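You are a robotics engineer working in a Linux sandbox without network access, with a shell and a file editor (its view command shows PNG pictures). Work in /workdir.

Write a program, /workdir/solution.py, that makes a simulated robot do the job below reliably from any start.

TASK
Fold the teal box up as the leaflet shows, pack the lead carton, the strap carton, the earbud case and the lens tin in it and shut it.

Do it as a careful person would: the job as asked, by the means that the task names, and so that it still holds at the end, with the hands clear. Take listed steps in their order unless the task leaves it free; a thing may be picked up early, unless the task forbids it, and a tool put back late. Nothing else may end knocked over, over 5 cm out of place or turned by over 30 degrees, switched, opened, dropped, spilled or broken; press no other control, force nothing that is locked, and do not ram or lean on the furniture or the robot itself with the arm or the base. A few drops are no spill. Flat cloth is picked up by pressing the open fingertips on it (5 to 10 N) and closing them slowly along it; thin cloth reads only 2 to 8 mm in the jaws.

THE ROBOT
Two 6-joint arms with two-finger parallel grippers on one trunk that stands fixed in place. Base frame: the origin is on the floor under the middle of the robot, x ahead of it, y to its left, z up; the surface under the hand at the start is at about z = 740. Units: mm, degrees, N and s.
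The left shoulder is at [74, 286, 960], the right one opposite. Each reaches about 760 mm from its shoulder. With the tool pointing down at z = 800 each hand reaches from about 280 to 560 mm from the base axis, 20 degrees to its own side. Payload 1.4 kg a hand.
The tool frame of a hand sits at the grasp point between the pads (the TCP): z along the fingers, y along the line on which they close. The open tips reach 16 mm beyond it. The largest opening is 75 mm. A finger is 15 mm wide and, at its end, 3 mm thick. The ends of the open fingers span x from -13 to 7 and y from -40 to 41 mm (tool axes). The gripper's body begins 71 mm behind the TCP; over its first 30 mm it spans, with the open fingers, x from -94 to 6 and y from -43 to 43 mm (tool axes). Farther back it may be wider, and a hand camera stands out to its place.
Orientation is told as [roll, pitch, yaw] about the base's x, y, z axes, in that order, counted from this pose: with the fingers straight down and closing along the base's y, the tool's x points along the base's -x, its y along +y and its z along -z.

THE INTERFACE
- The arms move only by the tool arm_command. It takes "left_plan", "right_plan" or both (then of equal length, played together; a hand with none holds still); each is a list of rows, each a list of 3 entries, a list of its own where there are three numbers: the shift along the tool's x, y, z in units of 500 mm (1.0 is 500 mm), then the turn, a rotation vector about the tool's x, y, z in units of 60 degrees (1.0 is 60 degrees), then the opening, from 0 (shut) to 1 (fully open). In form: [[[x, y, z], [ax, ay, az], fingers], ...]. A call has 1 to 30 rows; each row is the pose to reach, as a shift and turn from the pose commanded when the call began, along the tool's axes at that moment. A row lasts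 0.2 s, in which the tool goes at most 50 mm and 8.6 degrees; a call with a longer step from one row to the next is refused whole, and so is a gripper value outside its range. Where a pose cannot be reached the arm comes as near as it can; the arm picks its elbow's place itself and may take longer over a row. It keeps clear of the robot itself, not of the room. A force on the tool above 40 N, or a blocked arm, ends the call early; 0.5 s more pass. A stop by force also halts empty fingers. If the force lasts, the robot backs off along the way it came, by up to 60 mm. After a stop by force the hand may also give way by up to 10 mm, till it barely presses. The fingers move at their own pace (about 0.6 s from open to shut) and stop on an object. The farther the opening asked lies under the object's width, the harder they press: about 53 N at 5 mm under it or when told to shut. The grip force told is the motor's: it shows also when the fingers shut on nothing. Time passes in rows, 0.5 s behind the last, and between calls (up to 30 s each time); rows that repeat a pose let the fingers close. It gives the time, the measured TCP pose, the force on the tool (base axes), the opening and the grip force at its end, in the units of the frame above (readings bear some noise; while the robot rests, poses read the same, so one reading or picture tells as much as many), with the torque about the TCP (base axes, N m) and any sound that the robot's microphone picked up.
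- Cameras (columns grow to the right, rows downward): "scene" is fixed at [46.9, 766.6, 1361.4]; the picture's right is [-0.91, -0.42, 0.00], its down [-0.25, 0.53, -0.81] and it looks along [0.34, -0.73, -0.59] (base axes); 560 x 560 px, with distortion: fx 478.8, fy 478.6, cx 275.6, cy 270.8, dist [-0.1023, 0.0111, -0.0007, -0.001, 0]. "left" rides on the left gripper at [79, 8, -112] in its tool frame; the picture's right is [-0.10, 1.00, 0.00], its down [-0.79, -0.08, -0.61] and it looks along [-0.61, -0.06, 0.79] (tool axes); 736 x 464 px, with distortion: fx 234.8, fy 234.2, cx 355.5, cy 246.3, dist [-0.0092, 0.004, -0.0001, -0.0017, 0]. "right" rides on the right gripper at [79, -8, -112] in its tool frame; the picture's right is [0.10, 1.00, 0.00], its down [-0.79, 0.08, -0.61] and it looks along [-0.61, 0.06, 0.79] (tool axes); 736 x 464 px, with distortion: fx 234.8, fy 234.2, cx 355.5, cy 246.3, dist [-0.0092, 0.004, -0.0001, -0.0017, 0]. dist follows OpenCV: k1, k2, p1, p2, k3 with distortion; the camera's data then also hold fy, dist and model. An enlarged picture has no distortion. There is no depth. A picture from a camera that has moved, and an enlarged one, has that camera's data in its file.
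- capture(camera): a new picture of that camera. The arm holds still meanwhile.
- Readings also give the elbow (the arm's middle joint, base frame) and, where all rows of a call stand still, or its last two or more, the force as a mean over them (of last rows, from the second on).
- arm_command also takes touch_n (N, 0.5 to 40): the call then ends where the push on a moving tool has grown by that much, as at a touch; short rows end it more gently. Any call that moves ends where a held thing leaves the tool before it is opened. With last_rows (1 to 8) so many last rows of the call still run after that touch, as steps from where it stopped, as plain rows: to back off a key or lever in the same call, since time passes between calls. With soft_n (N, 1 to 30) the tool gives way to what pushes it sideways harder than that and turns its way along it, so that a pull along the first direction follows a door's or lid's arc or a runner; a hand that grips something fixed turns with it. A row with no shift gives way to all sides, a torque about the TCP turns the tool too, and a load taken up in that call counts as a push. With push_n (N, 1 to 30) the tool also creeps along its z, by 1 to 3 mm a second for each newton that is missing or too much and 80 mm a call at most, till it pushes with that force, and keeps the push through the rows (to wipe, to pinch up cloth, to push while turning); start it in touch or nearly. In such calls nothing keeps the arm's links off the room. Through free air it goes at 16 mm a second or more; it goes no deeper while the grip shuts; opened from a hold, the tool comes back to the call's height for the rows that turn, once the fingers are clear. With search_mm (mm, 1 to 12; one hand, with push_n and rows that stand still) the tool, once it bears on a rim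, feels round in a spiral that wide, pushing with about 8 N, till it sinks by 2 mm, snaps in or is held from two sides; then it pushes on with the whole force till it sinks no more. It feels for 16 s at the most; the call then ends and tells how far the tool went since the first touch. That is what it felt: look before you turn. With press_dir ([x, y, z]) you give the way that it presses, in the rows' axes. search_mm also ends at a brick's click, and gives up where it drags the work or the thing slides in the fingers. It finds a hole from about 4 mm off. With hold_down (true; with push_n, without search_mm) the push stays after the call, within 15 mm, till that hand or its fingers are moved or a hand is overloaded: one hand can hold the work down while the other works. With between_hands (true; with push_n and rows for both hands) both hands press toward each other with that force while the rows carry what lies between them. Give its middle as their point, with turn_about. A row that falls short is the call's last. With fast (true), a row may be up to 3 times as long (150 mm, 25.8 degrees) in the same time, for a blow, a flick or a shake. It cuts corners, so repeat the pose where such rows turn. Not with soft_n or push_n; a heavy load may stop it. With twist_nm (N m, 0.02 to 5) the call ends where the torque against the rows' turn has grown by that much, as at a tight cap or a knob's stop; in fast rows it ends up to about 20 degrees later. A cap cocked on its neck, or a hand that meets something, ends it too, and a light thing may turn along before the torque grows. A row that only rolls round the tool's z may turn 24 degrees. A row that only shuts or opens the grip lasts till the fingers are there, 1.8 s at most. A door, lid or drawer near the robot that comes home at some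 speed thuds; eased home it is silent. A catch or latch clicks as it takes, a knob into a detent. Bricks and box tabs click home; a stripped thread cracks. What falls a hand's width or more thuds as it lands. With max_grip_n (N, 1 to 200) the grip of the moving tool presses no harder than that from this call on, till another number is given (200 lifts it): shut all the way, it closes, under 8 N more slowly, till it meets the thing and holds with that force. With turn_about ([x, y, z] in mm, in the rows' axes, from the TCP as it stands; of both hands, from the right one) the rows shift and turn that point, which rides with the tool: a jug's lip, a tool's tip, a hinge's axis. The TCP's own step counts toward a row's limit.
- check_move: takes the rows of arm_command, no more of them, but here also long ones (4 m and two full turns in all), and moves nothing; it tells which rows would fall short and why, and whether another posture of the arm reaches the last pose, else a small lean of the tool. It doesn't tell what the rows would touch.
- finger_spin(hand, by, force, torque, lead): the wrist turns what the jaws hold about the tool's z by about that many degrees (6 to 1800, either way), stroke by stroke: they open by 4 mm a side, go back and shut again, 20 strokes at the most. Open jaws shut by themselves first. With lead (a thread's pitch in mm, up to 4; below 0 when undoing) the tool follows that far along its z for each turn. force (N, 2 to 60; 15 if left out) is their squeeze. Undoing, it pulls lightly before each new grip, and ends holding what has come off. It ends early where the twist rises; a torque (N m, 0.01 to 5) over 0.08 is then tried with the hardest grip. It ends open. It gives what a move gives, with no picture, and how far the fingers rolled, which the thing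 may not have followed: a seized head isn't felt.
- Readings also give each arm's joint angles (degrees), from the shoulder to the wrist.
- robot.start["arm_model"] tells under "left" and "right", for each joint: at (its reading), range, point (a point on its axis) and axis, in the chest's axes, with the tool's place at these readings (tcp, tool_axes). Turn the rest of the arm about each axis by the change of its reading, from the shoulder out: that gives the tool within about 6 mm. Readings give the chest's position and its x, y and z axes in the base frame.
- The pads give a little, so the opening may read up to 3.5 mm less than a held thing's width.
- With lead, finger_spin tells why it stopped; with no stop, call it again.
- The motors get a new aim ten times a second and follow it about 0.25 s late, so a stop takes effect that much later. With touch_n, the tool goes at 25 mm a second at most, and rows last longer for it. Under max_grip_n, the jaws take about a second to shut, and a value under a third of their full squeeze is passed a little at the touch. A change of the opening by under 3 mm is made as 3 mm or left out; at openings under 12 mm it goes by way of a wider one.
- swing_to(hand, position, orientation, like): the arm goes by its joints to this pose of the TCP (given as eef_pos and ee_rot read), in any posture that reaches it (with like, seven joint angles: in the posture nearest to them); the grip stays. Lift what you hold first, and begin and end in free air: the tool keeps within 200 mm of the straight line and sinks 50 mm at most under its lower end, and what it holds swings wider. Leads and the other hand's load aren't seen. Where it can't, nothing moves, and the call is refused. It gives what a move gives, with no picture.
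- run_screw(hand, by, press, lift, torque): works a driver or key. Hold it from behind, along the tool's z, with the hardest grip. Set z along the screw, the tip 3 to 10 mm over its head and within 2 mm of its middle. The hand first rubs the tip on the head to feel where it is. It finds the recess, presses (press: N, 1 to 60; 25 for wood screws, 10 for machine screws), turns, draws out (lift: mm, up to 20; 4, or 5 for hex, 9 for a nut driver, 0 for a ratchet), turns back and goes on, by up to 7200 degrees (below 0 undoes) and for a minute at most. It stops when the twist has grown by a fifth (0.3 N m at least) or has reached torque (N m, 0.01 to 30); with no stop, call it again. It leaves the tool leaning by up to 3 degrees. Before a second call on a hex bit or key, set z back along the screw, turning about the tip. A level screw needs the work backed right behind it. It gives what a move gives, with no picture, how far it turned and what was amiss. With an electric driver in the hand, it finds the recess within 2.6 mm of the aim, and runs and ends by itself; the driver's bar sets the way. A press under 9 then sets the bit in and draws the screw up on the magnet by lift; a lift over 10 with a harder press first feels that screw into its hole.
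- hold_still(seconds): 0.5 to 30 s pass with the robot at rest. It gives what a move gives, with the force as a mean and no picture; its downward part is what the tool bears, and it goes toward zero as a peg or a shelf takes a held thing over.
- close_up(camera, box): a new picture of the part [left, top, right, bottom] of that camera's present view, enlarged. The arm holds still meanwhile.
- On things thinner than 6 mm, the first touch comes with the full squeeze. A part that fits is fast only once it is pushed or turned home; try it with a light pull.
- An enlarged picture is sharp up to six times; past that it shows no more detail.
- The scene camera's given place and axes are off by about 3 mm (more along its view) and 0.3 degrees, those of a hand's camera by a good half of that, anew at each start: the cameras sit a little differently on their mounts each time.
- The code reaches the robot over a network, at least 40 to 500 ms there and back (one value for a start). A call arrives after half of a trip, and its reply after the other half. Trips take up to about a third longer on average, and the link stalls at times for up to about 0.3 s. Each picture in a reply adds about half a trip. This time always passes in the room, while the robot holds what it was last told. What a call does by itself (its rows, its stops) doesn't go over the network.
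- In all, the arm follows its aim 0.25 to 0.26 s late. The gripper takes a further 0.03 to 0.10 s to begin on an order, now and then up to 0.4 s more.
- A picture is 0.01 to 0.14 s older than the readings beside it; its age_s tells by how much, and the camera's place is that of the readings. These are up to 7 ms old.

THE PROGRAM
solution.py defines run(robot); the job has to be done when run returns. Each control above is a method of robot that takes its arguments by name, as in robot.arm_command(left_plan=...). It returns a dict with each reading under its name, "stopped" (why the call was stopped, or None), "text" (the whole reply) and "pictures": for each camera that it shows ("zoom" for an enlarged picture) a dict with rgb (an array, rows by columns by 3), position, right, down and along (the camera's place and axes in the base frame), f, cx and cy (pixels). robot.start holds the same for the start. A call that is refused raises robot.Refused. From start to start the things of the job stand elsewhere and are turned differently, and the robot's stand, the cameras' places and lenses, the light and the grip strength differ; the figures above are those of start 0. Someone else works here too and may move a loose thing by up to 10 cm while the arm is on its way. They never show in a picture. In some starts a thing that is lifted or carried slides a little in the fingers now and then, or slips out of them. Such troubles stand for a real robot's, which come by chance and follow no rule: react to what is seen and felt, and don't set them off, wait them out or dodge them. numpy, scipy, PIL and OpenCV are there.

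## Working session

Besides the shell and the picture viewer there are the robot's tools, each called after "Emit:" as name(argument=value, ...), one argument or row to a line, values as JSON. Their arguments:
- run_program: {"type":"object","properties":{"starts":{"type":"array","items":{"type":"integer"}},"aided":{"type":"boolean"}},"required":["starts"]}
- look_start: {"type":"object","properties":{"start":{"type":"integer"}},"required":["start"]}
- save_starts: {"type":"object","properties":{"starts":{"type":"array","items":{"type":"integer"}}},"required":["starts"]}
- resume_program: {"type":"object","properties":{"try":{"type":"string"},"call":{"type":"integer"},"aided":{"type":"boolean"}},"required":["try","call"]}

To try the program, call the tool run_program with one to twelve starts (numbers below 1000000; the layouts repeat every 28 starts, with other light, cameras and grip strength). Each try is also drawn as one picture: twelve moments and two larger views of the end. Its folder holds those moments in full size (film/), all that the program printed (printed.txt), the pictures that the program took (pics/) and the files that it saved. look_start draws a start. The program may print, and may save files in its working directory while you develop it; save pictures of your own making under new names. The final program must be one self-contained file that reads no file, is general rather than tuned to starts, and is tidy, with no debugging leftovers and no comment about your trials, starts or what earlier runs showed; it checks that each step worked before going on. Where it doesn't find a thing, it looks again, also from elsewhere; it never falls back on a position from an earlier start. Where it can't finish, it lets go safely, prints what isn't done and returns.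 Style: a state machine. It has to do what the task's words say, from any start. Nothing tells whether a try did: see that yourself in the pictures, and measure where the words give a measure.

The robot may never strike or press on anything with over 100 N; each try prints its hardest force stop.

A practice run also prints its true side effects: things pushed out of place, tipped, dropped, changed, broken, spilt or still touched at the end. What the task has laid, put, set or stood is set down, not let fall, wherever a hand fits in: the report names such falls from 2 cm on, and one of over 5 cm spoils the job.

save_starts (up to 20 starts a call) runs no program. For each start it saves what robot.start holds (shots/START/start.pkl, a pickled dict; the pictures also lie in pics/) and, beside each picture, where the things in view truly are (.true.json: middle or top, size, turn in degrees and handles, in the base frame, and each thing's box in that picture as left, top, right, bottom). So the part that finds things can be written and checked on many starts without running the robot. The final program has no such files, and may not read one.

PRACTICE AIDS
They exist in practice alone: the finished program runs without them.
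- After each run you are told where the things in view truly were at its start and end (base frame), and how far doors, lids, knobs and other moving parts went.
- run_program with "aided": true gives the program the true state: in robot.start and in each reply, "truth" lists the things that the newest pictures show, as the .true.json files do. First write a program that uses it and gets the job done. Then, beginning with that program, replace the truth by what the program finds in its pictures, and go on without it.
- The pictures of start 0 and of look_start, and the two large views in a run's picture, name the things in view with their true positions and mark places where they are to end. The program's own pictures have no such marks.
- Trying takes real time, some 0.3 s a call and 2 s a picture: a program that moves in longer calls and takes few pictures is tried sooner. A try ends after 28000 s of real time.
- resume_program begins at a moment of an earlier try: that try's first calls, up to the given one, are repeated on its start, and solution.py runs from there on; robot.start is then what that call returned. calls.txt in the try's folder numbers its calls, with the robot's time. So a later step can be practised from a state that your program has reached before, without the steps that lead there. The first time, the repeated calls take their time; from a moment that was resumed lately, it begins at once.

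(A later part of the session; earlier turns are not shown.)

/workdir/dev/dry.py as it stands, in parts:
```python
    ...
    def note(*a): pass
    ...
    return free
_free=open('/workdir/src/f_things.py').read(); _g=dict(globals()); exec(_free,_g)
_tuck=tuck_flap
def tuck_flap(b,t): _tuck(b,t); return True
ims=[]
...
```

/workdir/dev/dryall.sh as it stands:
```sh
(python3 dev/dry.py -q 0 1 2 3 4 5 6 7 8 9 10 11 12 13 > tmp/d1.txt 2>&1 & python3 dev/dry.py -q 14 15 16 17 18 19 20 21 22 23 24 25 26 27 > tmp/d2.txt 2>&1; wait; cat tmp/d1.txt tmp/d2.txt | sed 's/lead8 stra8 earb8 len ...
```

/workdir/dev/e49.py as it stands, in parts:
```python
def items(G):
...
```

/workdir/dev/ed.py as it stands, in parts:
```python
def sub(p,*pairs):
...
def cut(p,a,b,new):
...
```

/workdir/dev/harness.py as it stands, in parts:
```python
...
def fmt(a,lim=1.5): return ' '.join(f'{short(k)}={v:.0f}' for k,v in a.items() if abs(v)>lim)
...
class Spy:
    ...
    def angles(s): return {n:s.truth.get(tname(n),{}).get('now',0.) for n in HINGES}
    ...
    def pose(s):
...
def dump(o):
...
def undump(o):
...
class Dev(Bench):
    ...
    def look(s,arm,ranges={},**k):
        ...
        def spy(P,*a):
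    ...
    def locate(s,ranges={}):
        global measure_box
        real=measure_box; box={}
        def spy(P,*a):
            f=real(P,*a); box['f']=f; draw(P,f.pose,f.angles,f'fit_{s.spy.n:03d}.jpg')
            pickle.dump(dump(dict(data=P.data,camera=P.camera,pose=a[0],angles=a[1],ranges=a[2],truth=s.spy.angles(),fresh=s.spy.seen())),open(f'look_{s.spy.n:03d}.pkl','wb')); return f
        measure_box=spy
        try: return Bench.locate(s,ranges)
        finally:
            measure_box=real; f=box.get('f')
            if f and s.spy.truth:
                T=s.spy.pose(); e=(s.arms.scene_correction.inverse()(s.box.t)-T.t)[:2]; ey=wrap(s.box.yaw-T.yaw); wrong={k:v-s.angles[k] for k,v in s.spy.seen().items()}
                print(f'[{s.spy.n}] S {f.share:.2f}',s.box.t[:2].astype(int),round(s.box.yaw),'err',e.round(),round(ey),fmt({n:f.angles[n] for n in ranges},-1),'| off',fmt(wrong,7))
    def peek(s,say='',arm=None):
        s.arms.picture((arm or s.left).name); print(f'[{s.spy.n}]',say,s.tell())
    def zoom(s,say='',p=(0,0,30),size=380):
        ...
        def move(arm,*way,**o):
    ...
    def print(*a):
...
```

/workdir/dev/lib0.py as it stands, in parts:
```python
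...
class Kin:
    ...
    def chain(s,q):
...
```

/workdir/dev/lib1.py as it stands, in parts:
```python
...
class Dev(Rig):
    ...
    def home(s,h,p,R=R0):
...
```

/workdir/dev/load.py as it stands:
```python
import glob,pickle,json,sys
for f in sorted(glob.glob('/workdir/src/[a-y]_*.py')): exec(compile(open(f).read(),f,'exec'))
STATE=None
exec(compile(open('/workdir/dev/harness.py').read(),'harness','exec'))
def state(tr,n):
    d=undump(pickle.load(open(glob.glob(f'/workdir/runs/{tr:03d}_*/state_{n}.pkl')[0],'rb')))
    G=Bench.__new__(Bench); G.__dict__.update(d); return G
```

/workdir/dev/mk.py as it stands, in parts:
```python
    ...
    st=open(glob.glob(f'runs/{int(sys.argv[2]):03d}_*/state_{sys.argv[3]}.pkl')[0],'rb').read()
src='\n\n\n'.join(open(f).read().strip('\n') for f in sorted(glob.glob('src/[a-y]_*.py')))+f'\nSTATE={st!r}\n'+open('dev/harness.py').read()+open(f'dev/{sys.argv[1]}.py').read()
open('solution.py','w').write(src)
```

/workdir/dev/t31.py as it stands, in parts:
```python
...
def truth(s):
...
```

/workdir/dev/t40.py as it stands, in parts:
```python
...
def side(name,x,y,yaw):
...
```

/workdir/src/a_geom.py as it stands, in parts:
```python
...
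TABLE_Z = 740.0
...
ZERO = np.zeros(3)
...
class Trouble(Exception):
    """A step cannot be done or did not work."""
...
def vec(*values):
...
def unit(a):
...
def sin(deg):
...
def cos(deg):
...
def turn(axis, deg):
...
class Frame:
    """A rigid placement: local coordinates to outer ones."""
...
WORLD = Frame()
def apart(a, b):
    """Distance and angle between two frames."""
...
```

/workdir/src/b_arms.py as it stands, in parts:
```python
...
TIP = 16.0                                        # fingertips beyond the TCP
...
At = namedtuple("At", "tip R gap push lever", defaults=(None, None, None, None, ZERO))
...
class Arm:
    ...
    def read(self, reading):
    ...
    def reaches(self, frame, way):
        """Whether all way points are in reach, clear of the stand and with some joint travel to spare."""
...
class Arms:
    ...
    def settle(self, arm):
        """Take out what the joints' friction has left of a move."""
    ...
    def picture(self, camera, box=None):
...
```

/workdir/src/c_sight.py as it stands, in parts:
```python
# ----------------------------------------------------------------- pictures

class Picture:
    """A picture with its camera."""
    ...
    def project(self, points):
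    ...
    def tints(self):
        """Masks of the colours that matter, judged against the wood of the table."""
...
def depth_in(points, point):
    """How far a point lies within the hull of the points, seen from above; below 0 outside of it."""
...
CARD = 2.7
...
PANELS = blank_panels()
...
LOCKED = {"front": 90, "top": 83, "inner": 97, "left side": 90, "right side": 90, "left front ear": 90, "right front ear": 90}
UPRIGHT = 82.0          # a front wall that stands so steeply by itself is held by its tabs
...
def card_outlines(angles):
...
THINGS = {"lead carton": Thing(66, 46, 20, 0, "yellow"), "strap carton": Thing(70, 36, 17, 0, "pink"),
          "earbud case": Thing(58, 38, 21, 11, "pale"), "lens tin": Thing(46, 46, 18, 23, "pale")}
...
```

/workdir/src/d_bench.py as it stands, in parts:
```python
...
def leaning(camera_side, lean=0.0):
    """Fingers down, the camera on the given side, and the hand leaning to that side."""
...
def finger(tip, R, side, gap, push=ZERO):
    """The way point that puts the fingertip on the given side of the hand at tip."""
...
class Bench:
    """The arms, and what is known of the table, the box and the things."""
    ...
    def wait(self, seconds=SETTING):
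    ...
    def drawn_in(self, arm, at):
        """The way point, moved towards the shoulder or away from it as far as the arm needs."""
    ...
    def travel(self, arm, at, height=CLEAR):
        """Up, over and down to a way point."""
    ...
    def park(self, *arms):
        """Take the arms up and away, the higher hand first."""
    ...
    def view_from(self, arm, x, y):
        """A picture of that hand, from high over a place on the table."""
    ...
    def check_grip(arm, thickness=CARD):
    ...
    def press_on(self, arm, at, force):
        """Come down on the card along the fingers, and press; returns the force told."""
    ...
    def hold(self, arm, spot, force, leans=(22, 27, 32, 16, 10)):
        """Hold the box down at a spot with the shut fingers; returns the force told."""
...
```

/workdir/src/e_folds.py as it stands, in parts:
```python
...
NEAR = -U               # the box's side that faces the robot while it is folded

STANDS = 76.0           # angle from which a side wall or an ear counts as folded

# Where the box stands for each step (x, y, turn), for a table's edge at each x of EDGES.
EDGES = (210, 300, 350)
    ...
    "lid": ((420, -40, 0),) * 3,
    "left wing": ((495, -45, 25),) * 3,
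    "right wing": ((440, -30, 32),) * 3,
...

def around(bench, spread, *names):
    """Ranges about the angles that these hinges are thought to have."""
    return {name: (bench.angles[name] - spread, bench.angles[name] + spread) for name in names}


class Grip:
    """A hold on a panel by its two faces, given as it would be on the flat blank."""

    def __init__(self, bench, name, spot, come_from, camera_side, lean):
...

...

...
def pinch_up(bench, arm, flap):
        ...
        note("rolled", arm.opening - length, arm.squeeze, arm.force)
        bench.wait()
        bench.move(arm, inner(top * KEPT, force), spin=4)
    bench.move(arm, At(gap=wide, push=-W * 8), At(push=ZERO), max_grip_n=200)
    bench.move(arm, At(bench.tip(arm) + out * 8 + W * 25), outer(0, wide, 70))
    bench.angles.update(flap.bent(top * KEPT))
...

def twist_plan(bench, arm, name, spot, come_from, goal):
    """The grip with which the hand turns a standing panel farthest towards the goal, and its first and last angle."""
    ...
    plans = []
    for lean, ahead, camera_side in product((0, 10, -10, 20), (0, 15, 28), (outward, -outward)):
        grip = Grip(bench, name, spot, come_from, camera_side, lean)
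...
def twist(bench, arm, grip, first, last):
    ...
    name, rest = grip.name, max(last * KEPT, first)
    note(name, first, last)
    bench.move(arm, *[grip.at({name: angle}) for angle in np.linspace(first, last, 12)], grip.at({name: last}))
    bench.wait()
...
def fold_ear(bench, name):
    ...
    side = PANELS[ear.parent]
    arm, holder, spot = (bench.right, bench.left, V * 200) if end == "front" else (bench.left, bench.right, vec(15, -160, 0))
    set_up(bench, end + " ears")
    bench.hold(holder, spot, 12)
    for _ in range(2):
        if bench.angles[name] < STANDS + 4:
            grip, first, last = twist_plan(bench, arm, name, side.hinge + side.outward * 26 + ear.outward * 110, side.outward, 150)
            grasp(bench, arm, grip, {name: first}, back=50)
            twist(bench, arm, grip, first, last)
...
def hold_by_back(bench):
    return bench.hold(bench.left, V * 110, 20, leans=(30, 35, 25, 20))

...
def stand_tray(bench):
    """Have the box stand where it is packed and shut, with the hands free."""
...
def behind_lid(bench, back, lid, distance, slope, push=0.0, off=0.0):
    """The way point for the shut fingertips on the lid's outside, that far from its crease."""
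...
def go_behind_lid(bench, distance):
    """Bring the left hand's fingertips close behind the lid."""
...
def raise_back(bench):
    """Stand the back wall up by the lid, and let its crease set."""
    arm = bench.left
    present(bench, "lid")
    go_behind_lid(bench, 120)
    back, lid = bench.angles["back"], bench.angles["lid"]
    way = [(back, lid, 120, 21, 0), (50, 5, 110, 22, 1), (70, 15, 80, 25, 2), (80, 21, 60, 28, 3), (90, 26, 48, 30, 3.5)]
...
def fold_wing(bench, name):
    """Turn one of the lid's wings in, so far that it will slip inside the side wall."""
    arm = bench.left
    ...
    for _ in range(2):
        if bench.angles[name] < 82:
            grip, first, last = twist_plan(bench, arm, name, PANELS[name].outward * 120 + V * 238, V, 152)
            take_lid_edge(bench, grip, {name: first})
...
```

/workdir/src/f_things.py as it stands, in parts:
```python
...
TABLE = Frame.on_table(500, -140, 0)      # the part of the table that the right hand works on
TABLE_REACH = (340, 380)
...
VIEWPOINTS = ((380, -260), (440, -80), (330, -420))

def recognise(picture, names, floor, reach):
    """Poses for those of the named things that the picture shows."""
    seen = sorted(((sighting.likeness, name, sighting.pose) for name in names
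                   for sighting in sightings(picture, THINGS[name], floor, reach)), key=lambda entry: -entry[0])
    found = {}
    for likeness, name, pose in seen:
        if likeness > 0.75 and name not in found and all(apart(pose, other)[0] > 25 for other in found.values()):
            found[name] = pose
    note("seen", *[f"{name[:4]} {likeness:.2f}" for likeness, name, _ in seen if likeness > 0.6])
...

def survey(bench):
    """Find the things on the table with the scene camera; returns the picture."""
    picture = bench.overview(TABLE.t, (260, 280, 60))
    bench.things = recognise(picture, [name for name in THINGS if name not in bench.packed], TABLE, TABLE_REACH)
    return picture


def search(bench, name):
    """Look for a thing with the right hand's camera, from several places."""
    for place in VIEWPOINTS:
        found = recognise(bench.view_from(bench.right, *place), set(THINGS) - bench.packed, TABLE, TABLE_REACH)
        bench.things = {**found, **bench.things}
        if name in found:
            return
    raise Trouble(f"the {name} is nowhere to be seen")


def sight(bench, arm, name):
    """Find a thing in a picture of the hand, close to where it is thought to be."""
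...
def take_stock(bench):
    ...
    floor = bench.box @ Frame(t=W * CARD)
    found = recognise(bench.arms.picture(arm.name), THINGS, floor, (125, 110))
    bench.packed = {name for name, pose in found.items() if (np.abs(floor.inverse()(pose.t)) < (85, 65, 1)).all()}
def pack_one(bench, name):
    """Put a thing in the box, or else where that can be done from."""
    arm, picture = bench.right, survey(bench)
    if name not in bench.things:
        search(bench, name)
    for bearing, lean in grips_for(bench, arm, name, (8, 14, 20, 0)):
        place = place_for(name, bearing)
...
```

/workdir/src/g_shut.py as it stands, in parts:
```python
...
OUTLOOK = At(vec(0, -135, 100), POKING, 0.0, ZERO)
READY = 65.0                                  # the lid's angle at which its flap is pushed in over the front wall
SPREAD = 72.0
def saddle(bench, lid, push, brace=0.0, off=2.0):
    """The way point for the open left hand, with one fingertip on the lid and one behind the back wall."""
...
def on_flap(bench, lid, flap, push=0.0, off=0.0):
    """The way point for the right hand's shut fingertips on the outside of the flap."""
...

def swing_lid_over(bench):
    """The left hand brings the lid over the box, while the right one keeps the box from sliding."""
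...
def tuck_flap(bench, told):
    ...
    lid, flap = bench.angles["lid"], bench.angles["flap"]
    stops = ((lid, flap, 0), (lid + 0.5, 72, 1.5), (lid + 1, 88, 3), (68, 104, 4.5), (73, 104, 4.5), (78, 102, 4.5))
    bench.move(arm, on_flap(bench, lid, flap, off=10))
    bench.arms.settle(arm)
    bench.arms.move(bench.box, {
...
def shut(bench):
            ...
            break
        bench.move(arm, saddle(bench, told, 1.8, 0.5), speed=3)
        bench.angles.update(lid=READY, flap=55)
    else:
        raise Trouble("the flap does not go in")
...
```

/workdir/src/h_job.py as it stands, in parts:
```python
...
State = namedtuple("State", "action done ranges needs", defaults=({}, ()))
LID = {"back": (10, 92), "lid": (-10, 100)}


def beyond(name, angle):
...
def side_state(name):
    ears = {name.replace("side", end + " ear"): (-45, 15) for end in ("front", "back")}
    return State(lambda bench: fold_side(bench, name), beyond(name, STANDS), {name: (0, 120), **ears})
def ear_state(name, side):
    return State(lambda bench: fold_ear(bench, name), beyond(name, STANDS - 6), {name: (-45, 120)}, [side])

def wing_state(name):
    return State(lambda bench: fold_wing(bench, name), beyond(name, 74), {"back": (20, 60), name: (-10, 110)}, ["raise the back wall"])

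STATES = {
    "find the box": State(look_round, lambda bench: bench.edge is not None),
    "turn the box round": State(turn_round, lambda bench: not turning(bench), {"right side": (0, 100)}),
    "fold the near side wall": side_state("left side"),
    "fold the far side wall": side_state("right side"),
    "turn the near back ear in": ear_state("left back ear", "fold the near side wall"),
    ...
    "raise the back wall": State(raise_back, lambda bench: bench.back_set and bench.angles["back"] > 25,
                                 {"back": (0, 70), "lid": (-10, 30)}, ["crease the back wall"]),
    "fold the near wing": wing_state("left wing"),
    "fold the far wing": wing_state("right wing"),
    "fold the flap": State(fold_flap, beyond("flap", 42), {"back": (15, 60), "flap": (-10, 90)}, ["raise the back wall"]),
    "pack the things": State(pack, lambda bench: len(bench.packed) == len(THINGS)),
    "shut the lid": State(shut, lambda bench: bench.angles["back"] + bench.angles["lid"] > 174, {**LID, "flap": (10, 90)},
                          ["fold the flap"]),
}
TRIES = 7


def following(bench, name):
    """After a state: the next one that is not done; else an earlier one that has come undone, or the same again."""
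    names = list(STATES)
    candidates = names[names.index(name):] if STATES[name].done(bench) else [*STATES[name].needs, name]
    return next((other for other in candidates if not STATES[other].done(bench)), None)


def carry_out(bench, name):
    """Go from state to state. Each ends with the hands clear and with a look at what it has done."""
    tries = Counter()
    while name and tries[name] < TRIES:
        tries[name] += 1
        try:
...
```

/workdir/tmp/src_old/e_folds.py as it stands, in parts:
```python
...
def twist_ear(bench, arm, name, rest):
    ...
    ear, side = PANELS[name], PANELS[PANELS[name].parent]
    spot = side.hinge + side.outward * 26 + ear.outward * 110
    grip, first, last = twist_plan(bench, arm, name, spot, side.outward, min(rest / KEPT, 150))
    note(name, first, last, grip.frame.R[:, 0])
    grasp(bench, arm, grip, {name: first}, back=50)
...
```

View /workdir/tmp/a.png

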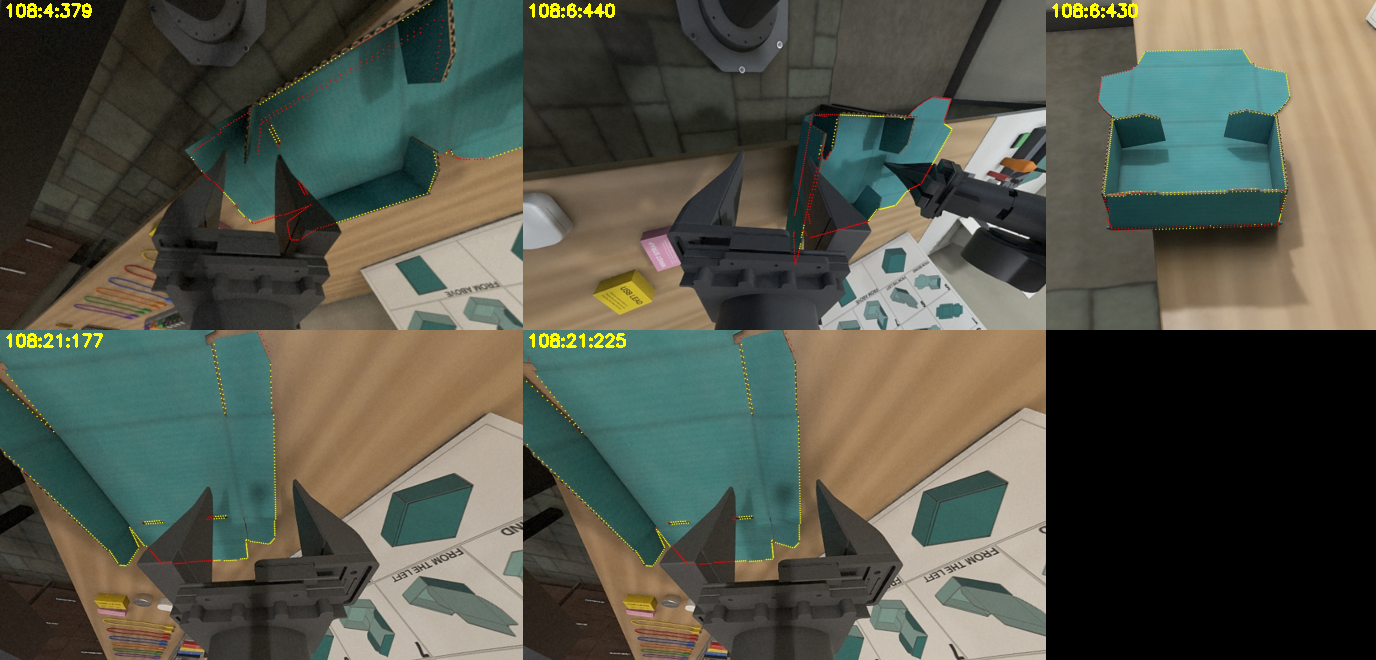

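```bash
cd /workdir && grep -H -B2 "taken" runs/10[0-8]_*/dev.txt | grep -E "taken|side|front " | sed 's/runs\///; s/\/dev.txt[-:] */ /' | awk '{printf "%s %s %s %s %s %s | ", $1,$2,$3,$4,$5,($2=="taken"?"\n":"")}' | sed 's/^ | //' | awk '{print $1,$2,$3,$4,$5,"bite",$9,"gap",$10}' | awk '{k=$1; if(k!=p) printf "\n%s:",k; p=k; $1=""; printf "%s;",$0}' | cut -c1-260; echo; grep -h -c squeeze runs/108_*/dev.txt | tr '\n' ' '; grep -h -A2 squeeze runs/108_start4/dev.txt | grep -v "^--" | tail -16 | cut -c1-100
```

```text
103_start0: side 135 15 8 bite 10.6 gap 2.0; side 135 15 8 bite 12.4 gap 2.0; front 110 16 | bite 2.0 gap 53.0;
103_start1: side 135 15 8 bite 11.0 gap 2.2; side 135 15 8 bite 12.1 gap 2.2; front 110 16 | bite 1.9 gap 51.7;
103_start26: side 135 15 0 bite 11.2 gap 2.0; side 135 15 16 bite 12.2 gap 2.0; front 110 16 | bite 3.8 gap 57.4;
104_start0: side 135 15 8 bite 11.8 gap 2.2; side 135 15 8 bite 12.2 gap 2.2; front 110 8 | bite 2.0 gap 52.9;
104_start1: side 135 15 8 bite 9.5 gap 2.2; side 135 15 8 bite 9.0 gap 2.2;
104_start26: side 135 15 0 bite 11.8 gap 2.0; side 135 15 8 bite 8.5 gap 2.0; side 135 15 8 bite 26 gap 2.0; front 110 8 | bite 2.0 gap 57.6;
104_start4: side 135 15 24 bite 11.4 gap 2.0; side 135 15 16 bite 18.4 gap 2.6; front 110 24 | bite 0.0 gap 45.8; front 110 8 | bite 2.1 gap 59.5;
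104_start6: side 135 15 16 bite 12.1 gap 2.1; side 135 15 24 bite 10.0 gap 2.1;
107_start18: taken 13.4 2.2 58.8 bite gap; side 135 8 24 bite 11.4 gap 1.9; side 135 15 8 bite 26 gap 2.2;
107_start21: side 135 15 0 bite 13.8 gap 2.1; side 135 15 8 bite 11.9 gap 2.1;
107_start7: taken 10.4 2.1 55.9 bite gap; side 135 8 0 bite 13.2 gap 2.1; side 135 15 8 bite 26 gap 2.1; side 135 15 8 bite 26 gap 2.1;
108_start0: side 135 15 0 bite 13.0 gap 2.0; side 135 15 8 bite 10.4 gap 2.0; front 110 16 | bite 3.5 gap 52.4;
108_start13: side 135 15 0 bite 13.7 gap 2.0; side 135 15 8 bite 11.5 gap 2.1; front 110 16 | bite 2.1 gap 52.2;
108_start18: taken 14 1.9 58.9 bite gap; side 135 8 0 bite 14 gap 1.9; side 135 15 8 bite 14 gap 2.2; front 110 16 | bite 1.9 gap 59.3;
108_start21: side 135 15 0 bite 14 gap 2.1; side 135 15 8 bite 11.9 gap 0.0; side 135 15 8 bite 14 gap 0.0; side 135 15 8 bite 13.6 gap 2.1; front 110 8 | bite 2.1 gap 50.8;
108_start4: side 135 15 16 bite 10.5 gap 2.1; side 135 15 8 bite 10.6 gap 2.0; front 110 16 | bite 2.0 gap 60.0;
108_start6: side 135 15 24 bite 10.2 gap 2.1; side 135 15 24 bite 12.3 gap 2.1; front 110 16 | bite 2.1 gap 60.1;

3 3 5 0 6 0 6 6 [196] l 200 0.97 LS=15 | true LS=14
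     squeeze 36 0 14.5 10.6 [ 2.3 -0.5 23.8]
Trouble in 'fold the far side wall': a move ended early: stopped in row 16 (left hand): the force on
[256] S 0.92 [392 160] 31 err [-7. -3.] -1 RS=14 RFE=2 RBE=3 | off 
     squeeze 36 6 10.5 10.0 [-0.1 -1.3 21.8]
     rolled -8.6 0.1 [-10.3  -5.2  24.7]
[474] r 170 0.75 inner=-1 | true inner=-0
     squeeze 36 6 8.9 10.3 [-0.4 -1.8 21.8]
     rolled -9.3 0.0 [-7.9 -5.2 24.6]
[492] r 168 0.74 inner=2 | true inner=3
     squeeze 36 6 10.1 5.7 [ 0.5 -0.8 22.3]
     rolled -8.3 0.0 [-6.7 -3.9 22.3]
[510] r 165 0.77 inner=4 | true inner=5
     squeeze 36 6 0.7 13.3 [ 0.5 -1.3 24. ]
     rolled -8.8 0.0 [-4.2 -2.7 24.7]
[528] r 165 0.75 inner=11 | true inner=14
```

```bash
cd /workdir && python3 - <<'E'
exec(open('/workdir/dev/ed.py').read())
cut('src/e_folds.py','def around(','class Grip','')
sub('src/e_folds.py',
 ('"left wing": ((495, -45, 25),) * 3','"left wing": ((502, -58, 13),) * 3'),
 ('def twist_plan(bench, arm, name, spot, come_from, goal):','def twist_plan(bench, arm, name, spot, come_from, goal, leans):'),
 ('product((0, 10, -10, 20), (0, 15, 28), (outward, -outward))','product(leans, (0, 15, 28), (outward, -outward))'),
 ('''            grip, first, last = twist_plan(bench, arm, name, side.hinge + side.outward * 26 + ear.outward * 110, side.outward, 150)
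''','''            spot = side.hinge + side.outward * 26 + ear.outward * 110
            grip, first, last = twist_plan(bench, arm, name, spot, side.outward, 150, (0, 10, -10, 20))
'''),
 ('arm, holder, spot = (bench.right','arm, holder, held = (bench.right'),('bench.hold(holder, spot, 12)','bench.hold(holder, held, 12)'),
 ('''    """Turn one of the lid's wings in, so far that it will slip inside the side wall."""''',
  '''    """Turn a wing in, so far that it will slip inside the side wall; the hand leans so as not to jam on the lid."""'''),
 ('PANELS[name].outward * 120 + V * 238, V, 152)','PANELS[name].outward * 122 + V * 238, V, 152, (-15, -8, 0))'),
 ('if bench.angles[name] < 82:','if bench.angles[name] < WING_IN:'),
 ('STANDS = 76.0           # angle from which a side wall or an ear counts as folded\n','STANDS = 76.0           # angle from which a side wall or an ear counts as folded\nWING_IN = 82.0\n'),
 ('''    return bench.hold(bench.left, V * 110, 20, leans=(30, 35, 25, 20))''','''    """Have the left hand hold the box down, well away from the front wall; returns the force told."""
    if bench.angles["back"] > 15:
        return bench.press_on(bench.left, At(vec(0, 48, CARD + 2), leaning(NEAR, 20), 0.0), 20)
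    return bench.hold(bench.left, V * 110, 20, leans=(30, 35, 25, 20))'''),
 ('    note(name, first, last)\n','    note(name, first, last, np.degrees(np.arcsin(grip.frame.R[:, 2] @ PANELS[name].outward)))\n'),
 ('''    bench.wait()
    bench.check_grip(arm)
''','''    bench.wait()
    note("twisted", arm.opening, (arm.joints - arm.aim)[-1])
    bench.check_grip(arm)
'''))
cut('src/g_shut.py','def swing_lid_over','def tuck_flap','''def stop_front(bench):
    """Set the right hand's fingertips against the front wall, to keep the box from sliding."""
    bench.move(bench.right, At(vec(0, -104, 34)))
    bench.arms.settle(bench.right)
    bench.move(bench.right, At(vec(0, -81, 32)), speed=4)


def swing_lid_over(bench):
    """The left hand brings the lid over the box; returns the lid's angle that it was told."""
    arm, stop = bench.left, bench.right
    go_behind_lid(bench, 66)
    bench.travel(stop, OUTLOOK)
    bench.look(stop)
    stop_front(bench)
    back, lid = bench.angles["back"], bench.angles["lid"]
    way, counter = [], []
    for b, l, distance, slope, push in ((0, 0, 66, 22, 0), (60, 14, 60, 25, 1.5), (75, 18, 55, 28, 2.5), (90, 25, 52, 32, 2.5)):
        b, l = max(b, back), max(l, lid)
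        at = behind_lid(bench, b, l, distance, slope, push)
        way.append(at._replace(push=at.push - W * 0.2 * push))
        counter.append(At(push=V * push * sin(b + l)))
    bench.arms.move(bench.box, {arm: way, stop: counter}, speed=6)
    at = saddle(bench, max(25, lid), 2.5, off=16)
    bench.move(arm, *[finger(at.tip + at.lever, at.R, -V, SPREAD * share, at.push) for share in (0.25, 0.5, 0.75, 1)], speed=5)
    stops = [(max(l, lid), *rest) for l, *rest in ((40, 2.5, 0, 12), (50, 2.2, 0, 7), (54, 1.8, 0.5, 2))]
    bench.arms.move(bench.box, {arm: [saddle(bench, *stop) for stop in stops],
                                stop: [At(push=V * push * cos(l)) for l, push, *_ in stops]}, speed=4)
    bench.angles.update(back=88, lid=READY - 6)
    return stops[-1][0]


def set_lid(bench, told):
    """Raise or lower the lid till its flap hangs just over the front wall; returns the angle told for that."""
    for _ in range(9):
        bench.look(bench.right, {"lid": (30, 86), "flap": (30, 76)})
        miss = READY - bench.angles["lid"]
        if abs(miss) < 4.5:
            return told
        told += np.clip(0.7 * miss, -5, 7)
        bench.move(bench.left, saddle(bench, told, 1.8, 0.5), speed=3)
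        bench.angles["lid"] += 0.7 * miss
    raise Trouble("the lid does not come to the right height")


''')
sub('src/g_shut.py',('READY = 65.0 ','READY = 66.0 '),
 ('(lid + 1, 88, 3), (68, 104, 4.5), (73, 104, 4.5)','(lid + 1, 88, 3), (max(lid + 1, 68), 104, 4.5), (73, 104, 4.5)'),
 ('''    bench.move(arm, on_flap(bench, lid, flap, off=10))
''','''    bench.move(arm, At(vec(0, -112, 45), push=ZERO), At(vec(0, -112, 105)), on_flap(bench, lid, flap, off=10))
'''),
 ('''    arm = bench.left
    stand_tray(bench)
    told = swing_lid_over(bench)
''','''    """Shut the lid with its flap inside the front wall, and press it home."""
    arm = bench.left
    if bench.angles["back"] + bench.angles["lid"] > 160:
        bench.hold(arm, vec(0, -10, 48), 8)
        return bench.wait()
    stand_tray(bench)
    told = swing_lid_over(bench)
'''),
 ('''        bench.move(arm, saddle(bench, told, 1.8, 0.5), speed=3)
        bench.angles.update(lid=READY, flap=55)
''','''        stop_front(bench)
        bench.move(arm, saddle(bench, told, 1.8, 0.5), speed=3)
        bench.angles.update(lid=READY, flap=58)
'''))
sub('src/h_job.py',
 ('(-45, 15) for end','(-80, 15) for end'),('{name: (-45, 120)}','{name: (-80, 120)}'),
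 ('beyond(name, 74), {"back": (20, 60), name: (-10, 110)}, ["raise the back wall"])','beyond(name, WING_IN), {"back": (20, 60), name: (-10, 110)}, TRAY)'),
 ('{"back": (15, 60), "flap": (-10, 90)}, ["raise the back wall"])','{"back": (15, 60), "flap": (-10, 90)}, TRAY)'),
 ('beyond("flap", 42)','beyond("flap", 40)'),
 ('["crease the back wall"]),','["lock the front wall", "crease the back wall"]),'),
 ('''["fold the flap"]),
''','''TRAY + ["fold the near wing", "fold the far wing", "fold the flap"]),
'''),
 ('LID = {"back": (10, 92), "lid": (-10, 100)}\n','LID = {"back": (10, 92), "lid": (-10, 100)}\nTRAY = ["lock the front wall", "raise the back wall"]\n'),
 ('TRIES = 7','TRIES = 8'))
cut('src/h_job.py','def following','def carry_out','''def following(bench, name):
    """The first state from this one on that is not done, or else one that it builds on and that has come undone."""
    def first_undone(names):
        return next((other for other in names if not STATES[other].done(bench)), None)

    name = first_undone(list(STATES)[list(STATES).index(name):])
    while name and first_undone(STATES[name].needs):
        name = first_undone(STATES[name].needs)
    return name


''')
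sub('src/f_things.py',
 ('def recognise(picture, names, floor, reach):\n    """Poses for those of the named things that the picture shows."""','def recognise(picture, floor, reach, doubtful=()):\n    """Poses for the things that the picture shows; a poor likeness will do for the doubtful tints."""'),
 ('for name in names\n','for name in THINGS\n'),
 ('''        if likeness > 0.75 and name not in found and all(apart(pose, other)[0] > 25 for other in found.values()):
''','''        if (likeness > (0.35 if THINGS[name].tint in doubtful else 0.75) and name not in found
                and all(apart(pose, other)[0] > 25 for other in found.values())):
'''),
 ('recognise(bench.arms.picture(arm.name), THINGS, floor, (125, 110))','recognise(bench.arms.picture(arm.name), floor, (125, 110), ("yellow", "pink"))'),
 ('''    arm, picture = bench.right, survey(bench)
    if name not in bench.things:
        search(bench, name)
''','''    arm, picture = bench.right, survey(bench)
    if name not in bench.things:
        raise Trouble(f"the {name} is nowhere to be seen")
'''))
cut('src/f_things.py','def survey','def sight','''def survey(bench):
    """Find the things that are not yet packed, if need be with the right hand's camera; returns the scene camera's picture."""
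    def loose_in(picture):
        floor = bench.box(card_outlines(bench.angles)[0])
        return {name: pose for name, pose in recognise(picture, TABLE, TABLE_REACH).items()
                if name not in bench.packed and not (bench.packed and depth_in(floor, pose.t) > 0)}

    overview = bench.overview(TABLE.t, (260, 280, 60))
    bench.things = loose_in(overview)
    for place in VIEWPOINTS:
        if len(bench.things) + len(bench.packed) < len(THINGS):
            bench.things = {**loose_in(bench.view_from(bench.right, *place)), **bench.things}
    bench.park(bench.right)
    return overview


''')
sub('dev/harness.py',('''    def peek(s''','''    def views(s):
        for k,at in enumerate((At(vec(-70,-60,150),leaning(NEAR,38),0.),At(vec(-100,10,220),turn(W,-20)@turn(U,80)@leaning(NEAR,15),0.))):
            try: s.travel(s.right,s.drawn_in(s.right,at),150)
            except Trouble as t: print('view',k,t); continue
            P=s.arms.picture('right')
            pickle.dump(dump(dict(data=P.data,camera=P.camera,pose=s.box,angles=s.expected,scene=dict(s.angles),truth=s.spy.angles(),fresh=s.spy.seen(),k=k)),open(f'view_{s.spy.n:04d}.pkl','wb'))
            seen={n:v for n,v in s.spy.seen().items() if n in('back','lid','flap','left wing','right wing','front','top','inner')}
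        s.park(s.right); print('   true',fmt(seen)); s.angles.update(seen)
        if s.angles['front']>UPRIGHT: s.angles.update(LOCKED)
    def peek(s'''),
 ('''        try: return Bench.locate(s,ranges)
''','''        s.expected=dict(s.angles)
        try: return Bench.locate(s,ranges)
'''),
 ("""'| off',fmt(wrong,7))
""","""'| off',fmt(wrong,7))
            if 'back' in ranges: s.views()
"""))
E
sed -n 1,95p dev/dry.py | cut -c1-200
```

```text
"""kinematic dry run: the arms go where they aim, things follow; python3 dev/dry.py start..."""
import os,sys
starts=[int(a) for a in sys.argv[1:] if a.isdigit()]; QUIET='-q' in sys.argv
__name__='x'; exec(open('/workdir/dev/t31.py').read())
if QUIET:
    def note(*a): pass
rows=[0]
def call(self,control,**a):
    rows[0]+=max([len(v)*.2+.7 for k,v in a.items() if k.endswith('_plan')]+[a.get('seconds',0)])
    for arm in (self.left,self.right):
        arm.joints=arm.aim; arm.reading=arm.chain.forward(arm.aim)[0]; arm.opening=max(arm.gap,2.0); arm.force=-arm.load[:3]
    self.clicks+=.2
    return {'stopped':None,'text':''}
def balls(arm,q):
    tcp,p,_=arm.chain.forward(q); segs=[(p[2],p[3],35),(p[3],tcp(vec(0,0,-100)),35),(tcp(vec(0,0,-70)),tcp.t,15),(tcp(vec(0,0,-112)),tcp(vec(79,0,-112)),20),(tcp(vec(0,0,-85)),tcp(vec(-70,0,-85)),30)]
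    return np.array([(*(a+(b-a)*s),r) for a,b,r in segs for s in np.linspace(0,1,4)]),np.hypot(*(p[5]-p[0])[:2])
_play=Arms.play; NEAREST={}
def play(self,steps,**o):
    if '-c' in sys.argv:
      n=max(map(len,steps.values()))
      for k in list(range(0,n,3))+[n-1]:
        (a,r1),(b,r2)=(balls(arm,steps[arm][min(k,len(steps[arm])-1)][0] if arm in steps else arm.aim) for arm in (self.left,self.right))
        d=(np.linalg.norm(a[:,None,:3]-b[None,:,:3],axis=2)-a[:,None,3]-b[None,:,3]).min()
        if d<35 or min(r1,r2)<70:
            key=(state,'/'.join(f.name for f in __import__('traceback').extract_stack()[-5:-1])); NEAREST[key]=min(NEAREST.get(key,(999,)),(round(d),round(min(r1,r2))))
    _play(self,steps,**o)
Arms.play=play
Arms.call=call; Arms.picture=lambda s,*a:None
Bench.check_grip=staticmethod(lambda *a:None)
Bench.look=lambda s,*a,**k:None
Bench.calibrate=lambda s:None
def _loc(s,*a,**k):
    if hasattr(s,'on'): s.box=Frame(s.box.R,s.box.t+.7*(s.box(s.tip(s.left))-s.on)*(1,1,0)); del s.on
    s.park(s.left,s.right)
Bench.locate=_loc
_po=Bench.press_on
def _press(s,arm,at,f):
    r=_po(s,arm,at,f)
    if sys._getframe(1).f_code.co_name=='slide': s.on=s.box(s.tip(arm))
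    return r
Bench.press_on=_press
def survey(b):
    b.park(b.left,b.right); b.things={k:v for k,v in b.things.items() if k not in b.packed}; return b.scene
def sight(*a): pass
_pick=pick_up
def pick_up(b,arm,name,bearing,lean):
    LOG.append(f'{name[:4]}{lean}')
    try: _pick(b,arm,name,bearing,lean)
    except Trouble as t:
        if 'properly' not in str(t): raise
        b.arms.move(WORLD,{arm:[astride(b.things[name],bearing,lean,35)]})
def take_stock(b):
    b.travel(b.right, b.drawn_in(b.right, At(vec(0, 0, 100), leaning(NEAR, 5), OPEN)), 100)
    b.packed={k for k,p in b.things.items() if (np.abs(b.box.inverse()(p.t))<(85,65,9)).all()}|b.packed
_rake=rake; _note=note
def rake(b,p,name):
    global note
    got=[]; note=lambda *a:got.append(a)
    try: _rake(b,p,name)
    finally: note=_note
    for a in got:
        if a[0]=='rake' and a[1]==name: b.things[name]=Frame(t=a[3])@b.things[name]; LOG.append(f'RAKE-{name[:4]}{a[2]}{a[3][:2].round()}')
def free_table(b,picture,name):
    shift=vec(*TABLE_REACH,0)-TABLE.t; free=FREE.copy()
    for o in card_outlines(b.angles): free[filled(free.shape,(b.box(o)+shift)[:,:2])]=0
    for key,pose in b.things.items():
        if key!=name: free[filled(free.shape,hull_of(pose(THINGS[key].outline*1.1)+shift))]=0
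    return free
_free=open('/workdir/src/f_things.py').read(); _g=dict(globals()); exec(_free,_g)
_tuck=tuck_flap
def tuck_flap(b,t): _tuck(b,t); return True
ims=[]
for s in starts:
    class Fake: start=pickle.load(open(f'/workdir/shots/{s}/start.pkl','rb')); Refused=KeyError
    T=truth(s); G=Bench(Fake); b=T['teal box']; G.box=Frame.on_table(*b['centre'][:2],b['yaw']); rows[0]=0; LOG=[]
    G.things={n:Frame.on_table(*T[n]['centre'][:2],T[n]['yaw']) for n in THINGS}
    FREE=_g['free_table'](G,G.scene,None); shift=vec(*TABLE_REACH,0)-TABLE.t
    for pose in G.things.values(): cv2.circle(FREE,tuple((pose.t+shift)[:2].astype(int)),46,1,-1)
    FREE|=cv2.dilate(np.uint8(G.scene.from_above(TABLE,TABLE_REACH)(G.scene.teal>.25)),np.ones((15,15)))
    ys=[t['centre'][1] for n,t in T.items() if 'plug' in n or n=='yellow lead']; lim=max(ys+[-520])+(20 if any(n=='yellow lead' for n in T) else 70)
    FREE[int(lim+shift[1]):,:int(600+shift[0])]=1; FREE[:int(lim+shift[1])]=0
    state='find the box'; tries=Counter()
    try:
        while state:
            STATES[state].action(G); G.locate(); tries[state]+=1
            if tries[state]>3: raise Trouble('again and again')
            if state=='turn the box round': G.angles['right side']=55
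            if state=='find the box': FREE[:,:max(0,int(G.edge+shift[0]))]=0
            if state=='fold the near side wall': keep=dict(G.things)
            if not QUIET: print('==',state,round(rows[0]))
            state=following(G,state)
        for k,v in NEAREST.items(): print('   ',k,v)
        NEAREST.clear(); print(s,'ok edge',G.edge,round(lim),round(rows[0]),*LOG)
    except Trouble as t:
        import traceback; print(s,'edge',G.edge,'FAIL',state,t,[f'{f.name}' for f in traceback.extract_tb(t.__traceback__)][1:-1],*LOG)
```

```bash
cd /workdir && (python3 dev/dry.py -q -c 0 6 & python3 dev/dry.py -q 14 15 18; wait) 2>&1 | cut -c1-220
```

```text
14 edge 351 FAIL pack the things the right hand cannot reach the place ['pack', 'pack_one', 'put_aside', 'rake', 'rake'] lead10 lens0 lead8 RAKE-stra50[-150.    3.] stra8
15 edge 307 FAIL fold the near side wall there is no room for the lens tin ['<lambda>', 'fold_side', 'clear_way'] lead10 stra10
18 ok edge 154 -441 1166 lead8 stra8 earb14 lens14
0 ok edge 250 -450 1222 stra10 lead10 lead8 stra8 earb8 lens14
6 ok edge 353 -450 1206 stra10 lead14 stra8 earb8 lens28 lens14
```

```bash
cd /workdir && python3 - <<'E'
__name__='x'; exec(open('/workdir/dev/t31.py').read())
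ims=[]
for s in (14,15):
    st=pickle.load(open(f'shots/{s}/start.pkl','rb')); P=Picture(st['pictures']['scene']); T=truth(s)
    x,y=np.meshgrid(np.arange(880,180,-1.25),np.arange(420,-680,-1.25),indexing='ij')
    im=cv2.remap(P.rgb[...,::-1].copy(),np.float32(P.project(np.stack([x,y,0*x+748],-1))),None,cv2.INTER_CUBIC)
    for X in range(200,900,100): cv2.putText(im,str(X),(2,int((880-X)/1.25)),0,.4,(0,255,255),1)
    for Y in range(400,-700,-100): cv2.putText(im,str(Y),(int((420-Y)/1.25),555),0,.4,(0,255,255),1)
    ims.append(im); print(s,[(n,np.array(t['centre']).astype(int)[:2].tolist(),t.get('yaw')) for n,t in T.items() if 'centre' in t and not n.startswith('teal box ')])
cv2.imwrite('tmp/a.png',np.hstack(ims))
E
```

```text
14 [('teal box', [552, 134], 28.0), ('lead carton', [452, -122], 84.0), ('strap carton', [648, -208], 71.0), ('earbud case', [765, -116], 33.0), ('lens tin', [535, -136], 38.0)]
15 [('teal box', [503, 228], -13.0), ('lead carton', [417, -166], 10.0), ('strap carton', [390, -9], 159.0), ('earbud case', [631, -14], -103.0), ('lens tin', [504, -85], 103.0), ('yellow lead', [437, -335], None), ('small red plug', [557, -421], -90.0), ('large yellow plug', [558, -359], -90.0), ('small yellow plug', [557, -311], -90.0)]
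```

View /workdir/tmp/a.png

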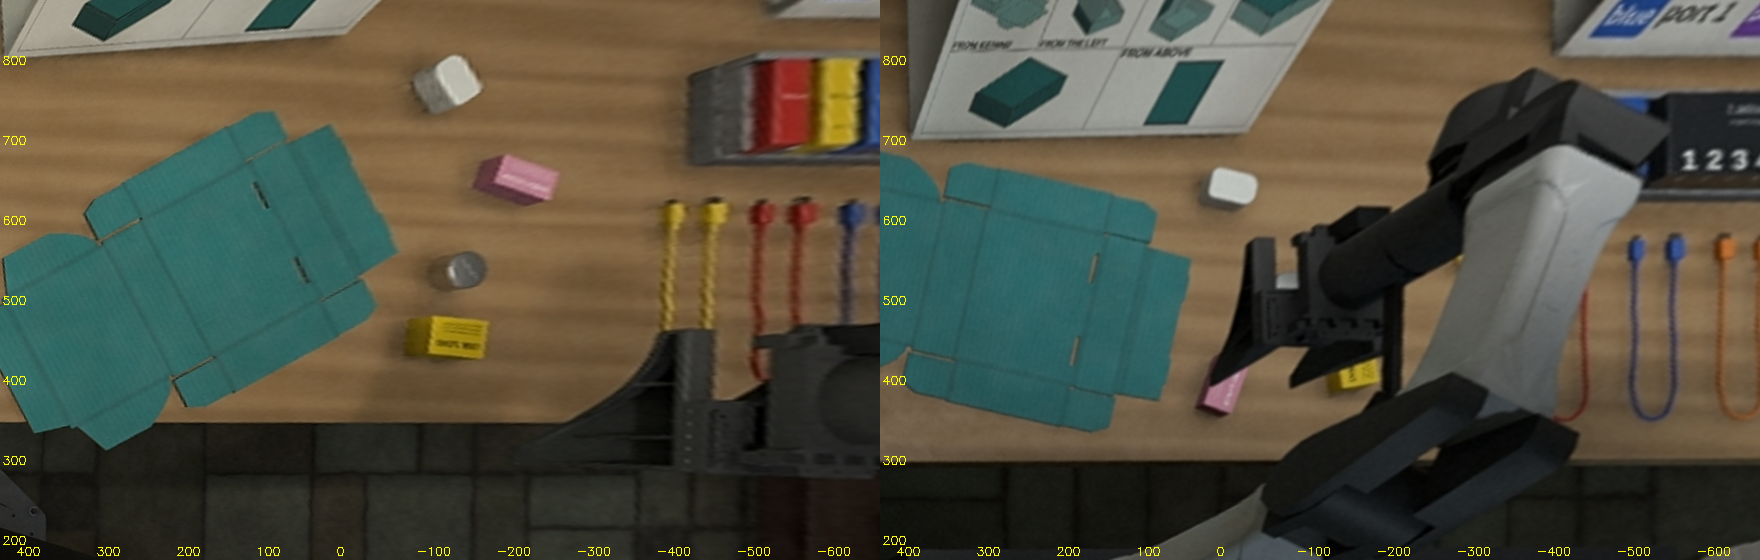

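```bash
cd /workdir && python3 - <<'E'
exec(open('dev/load.py').read())
G=Bench.__new__(Bench); G.__dict__.update(undump(pickle.load(open('runs/108_start6/state_498.pkl','rb')))); arm=G.right
print(arm.chain.points[0],arm.chain.low,arm.chain.high)
sh=arm.chain.points[0]*(1,1,0)+W*TABLE_Z; out=unit(vec(705,184,0))
for slope in (50,42,34,26,20,14):
  for roll in (0,45,90,-90):
    R=leaning(-out,0)@turn(V,slope-90)@turn(W,roll)
    rs=[r for r in range(400,780,5) if arm.reaches(WORLD,[At(sh+out*r+W*27,R)])]
    T=Frame(R,W*27-R[:,2]*TIP)
    print(slope,roll,rs[0] if rs else None,rs[-1] if rs else None,'cam',round(T(vec(79,-8,-112))[2]),'body',round(T(np.array(list(product((-94,6),(-43,43),(-71,)))))[:,2].min()),end=' | ')
  print()
E
sh dev/dryall.sh 2>&1 | grep -o -E "^[0-9]+ |RAKE[^]]*\]|FAIL.*" | tr '\n' ' '; grep -h "rake" runs/*/dev.txt | sort | uniq -c | sort -rn | head -20
```

```text
[  60.  -300.   919.2] [-148.  -88.   30.  -88.    2. -118.] [173. 118. 175.  88. 178. 118.]
50 0 400 630 cam 74 body 90 | 50 45 400 640 cam 86 body 71 | 50 90 400 660 cam 120 body 66 | 50 -90 400 660 cam 130 body 66 | 
42 0 400 660 cam 54 body 81 | 42 45 400 670 cam 67 body 59 | 42 90 400 685 cam 107 body 53 | 42 -90 400 685 cam 119 body 53 | 
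34 0 400 685 cam 33 body 71 | 34 45 400 690 cam 48 body 47 | 34 90 400 705 cam 92 body 40 | 34 -90 400 705 cam 105 body 40 | 
26 0 400 710 cam 12 body 60 | 26 45 400 710 cam 28 body 34 | 26 90 435 720 cam 76 body 26 | 26 -90 435 720 cam 90 body 26 | 
20 0 450 720 cam -3 body 51 | 20 45 460 720 cam 13 body 24 | 20 90 495 725 cam 63 body 16 | 20 -90 495 725 cam 78 body 16 | 
14 0 510 730 cam -19 body 42 | 14 45 520 730 cam -2 body 14 | 14 90 545 730 cam 50 body 6 | 14 -90 545 730 cam 66 body 6 | 
0  1  2  RAKE-lead50[-168.  -65.] 3  RAKE-lens42[-160. -217.] 4  RAKE-lens50[-140.  -54.] 5  6  7  8  RAKE-lead60[-127.  -47.] 9  RAKE-earb50[-180.    2.] 10  RAKE-earb60[-134.  -17.] 11  RAKE-lead50[-173.  -48.] 12  13  14  FAIL pack the things the right hand cannot reach the place ['pack', 'pack_one', 'put_aside', 'rake', 'rake'] lead10 lens0 lead8 RAKE-stra50[-150.    3.] stra8 15  FAIL fold the near side wall there is no room for the lens tin ['<lambda>', 'fold_side', 'clear_way'] lead10 stra10 16  RAKE-stra42[-123. -170.] 17  RAKE-lens50[-161.  -36.] 18  19  RAKE-stra60[-149.   16.] RAKE-earb50[-135.  -65.] 20  21  22  23  RAKE-earb42[-188.  -93.] 24  RAKE-earb60[-94. -47.] 25  RAKE-stra34[-220.  -45.] RAKE-lens50[-179.   16.] 26  27        1      rake lens tin 60 [-127.9  -43.1    0. ]
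      1      rake lens tin 60 [-126.2  -48.     0. ]
      1      rake lens tin 60 [-126.2  -47.9    0. ]
      1      rake lens tin 60 [-126.1  -48.2    0. ]
      1      rake lens tin 50 [-139.9  -54.1    0. ]
      1      rake earbud case 50 [-157.3  -49.8    0. ]
```

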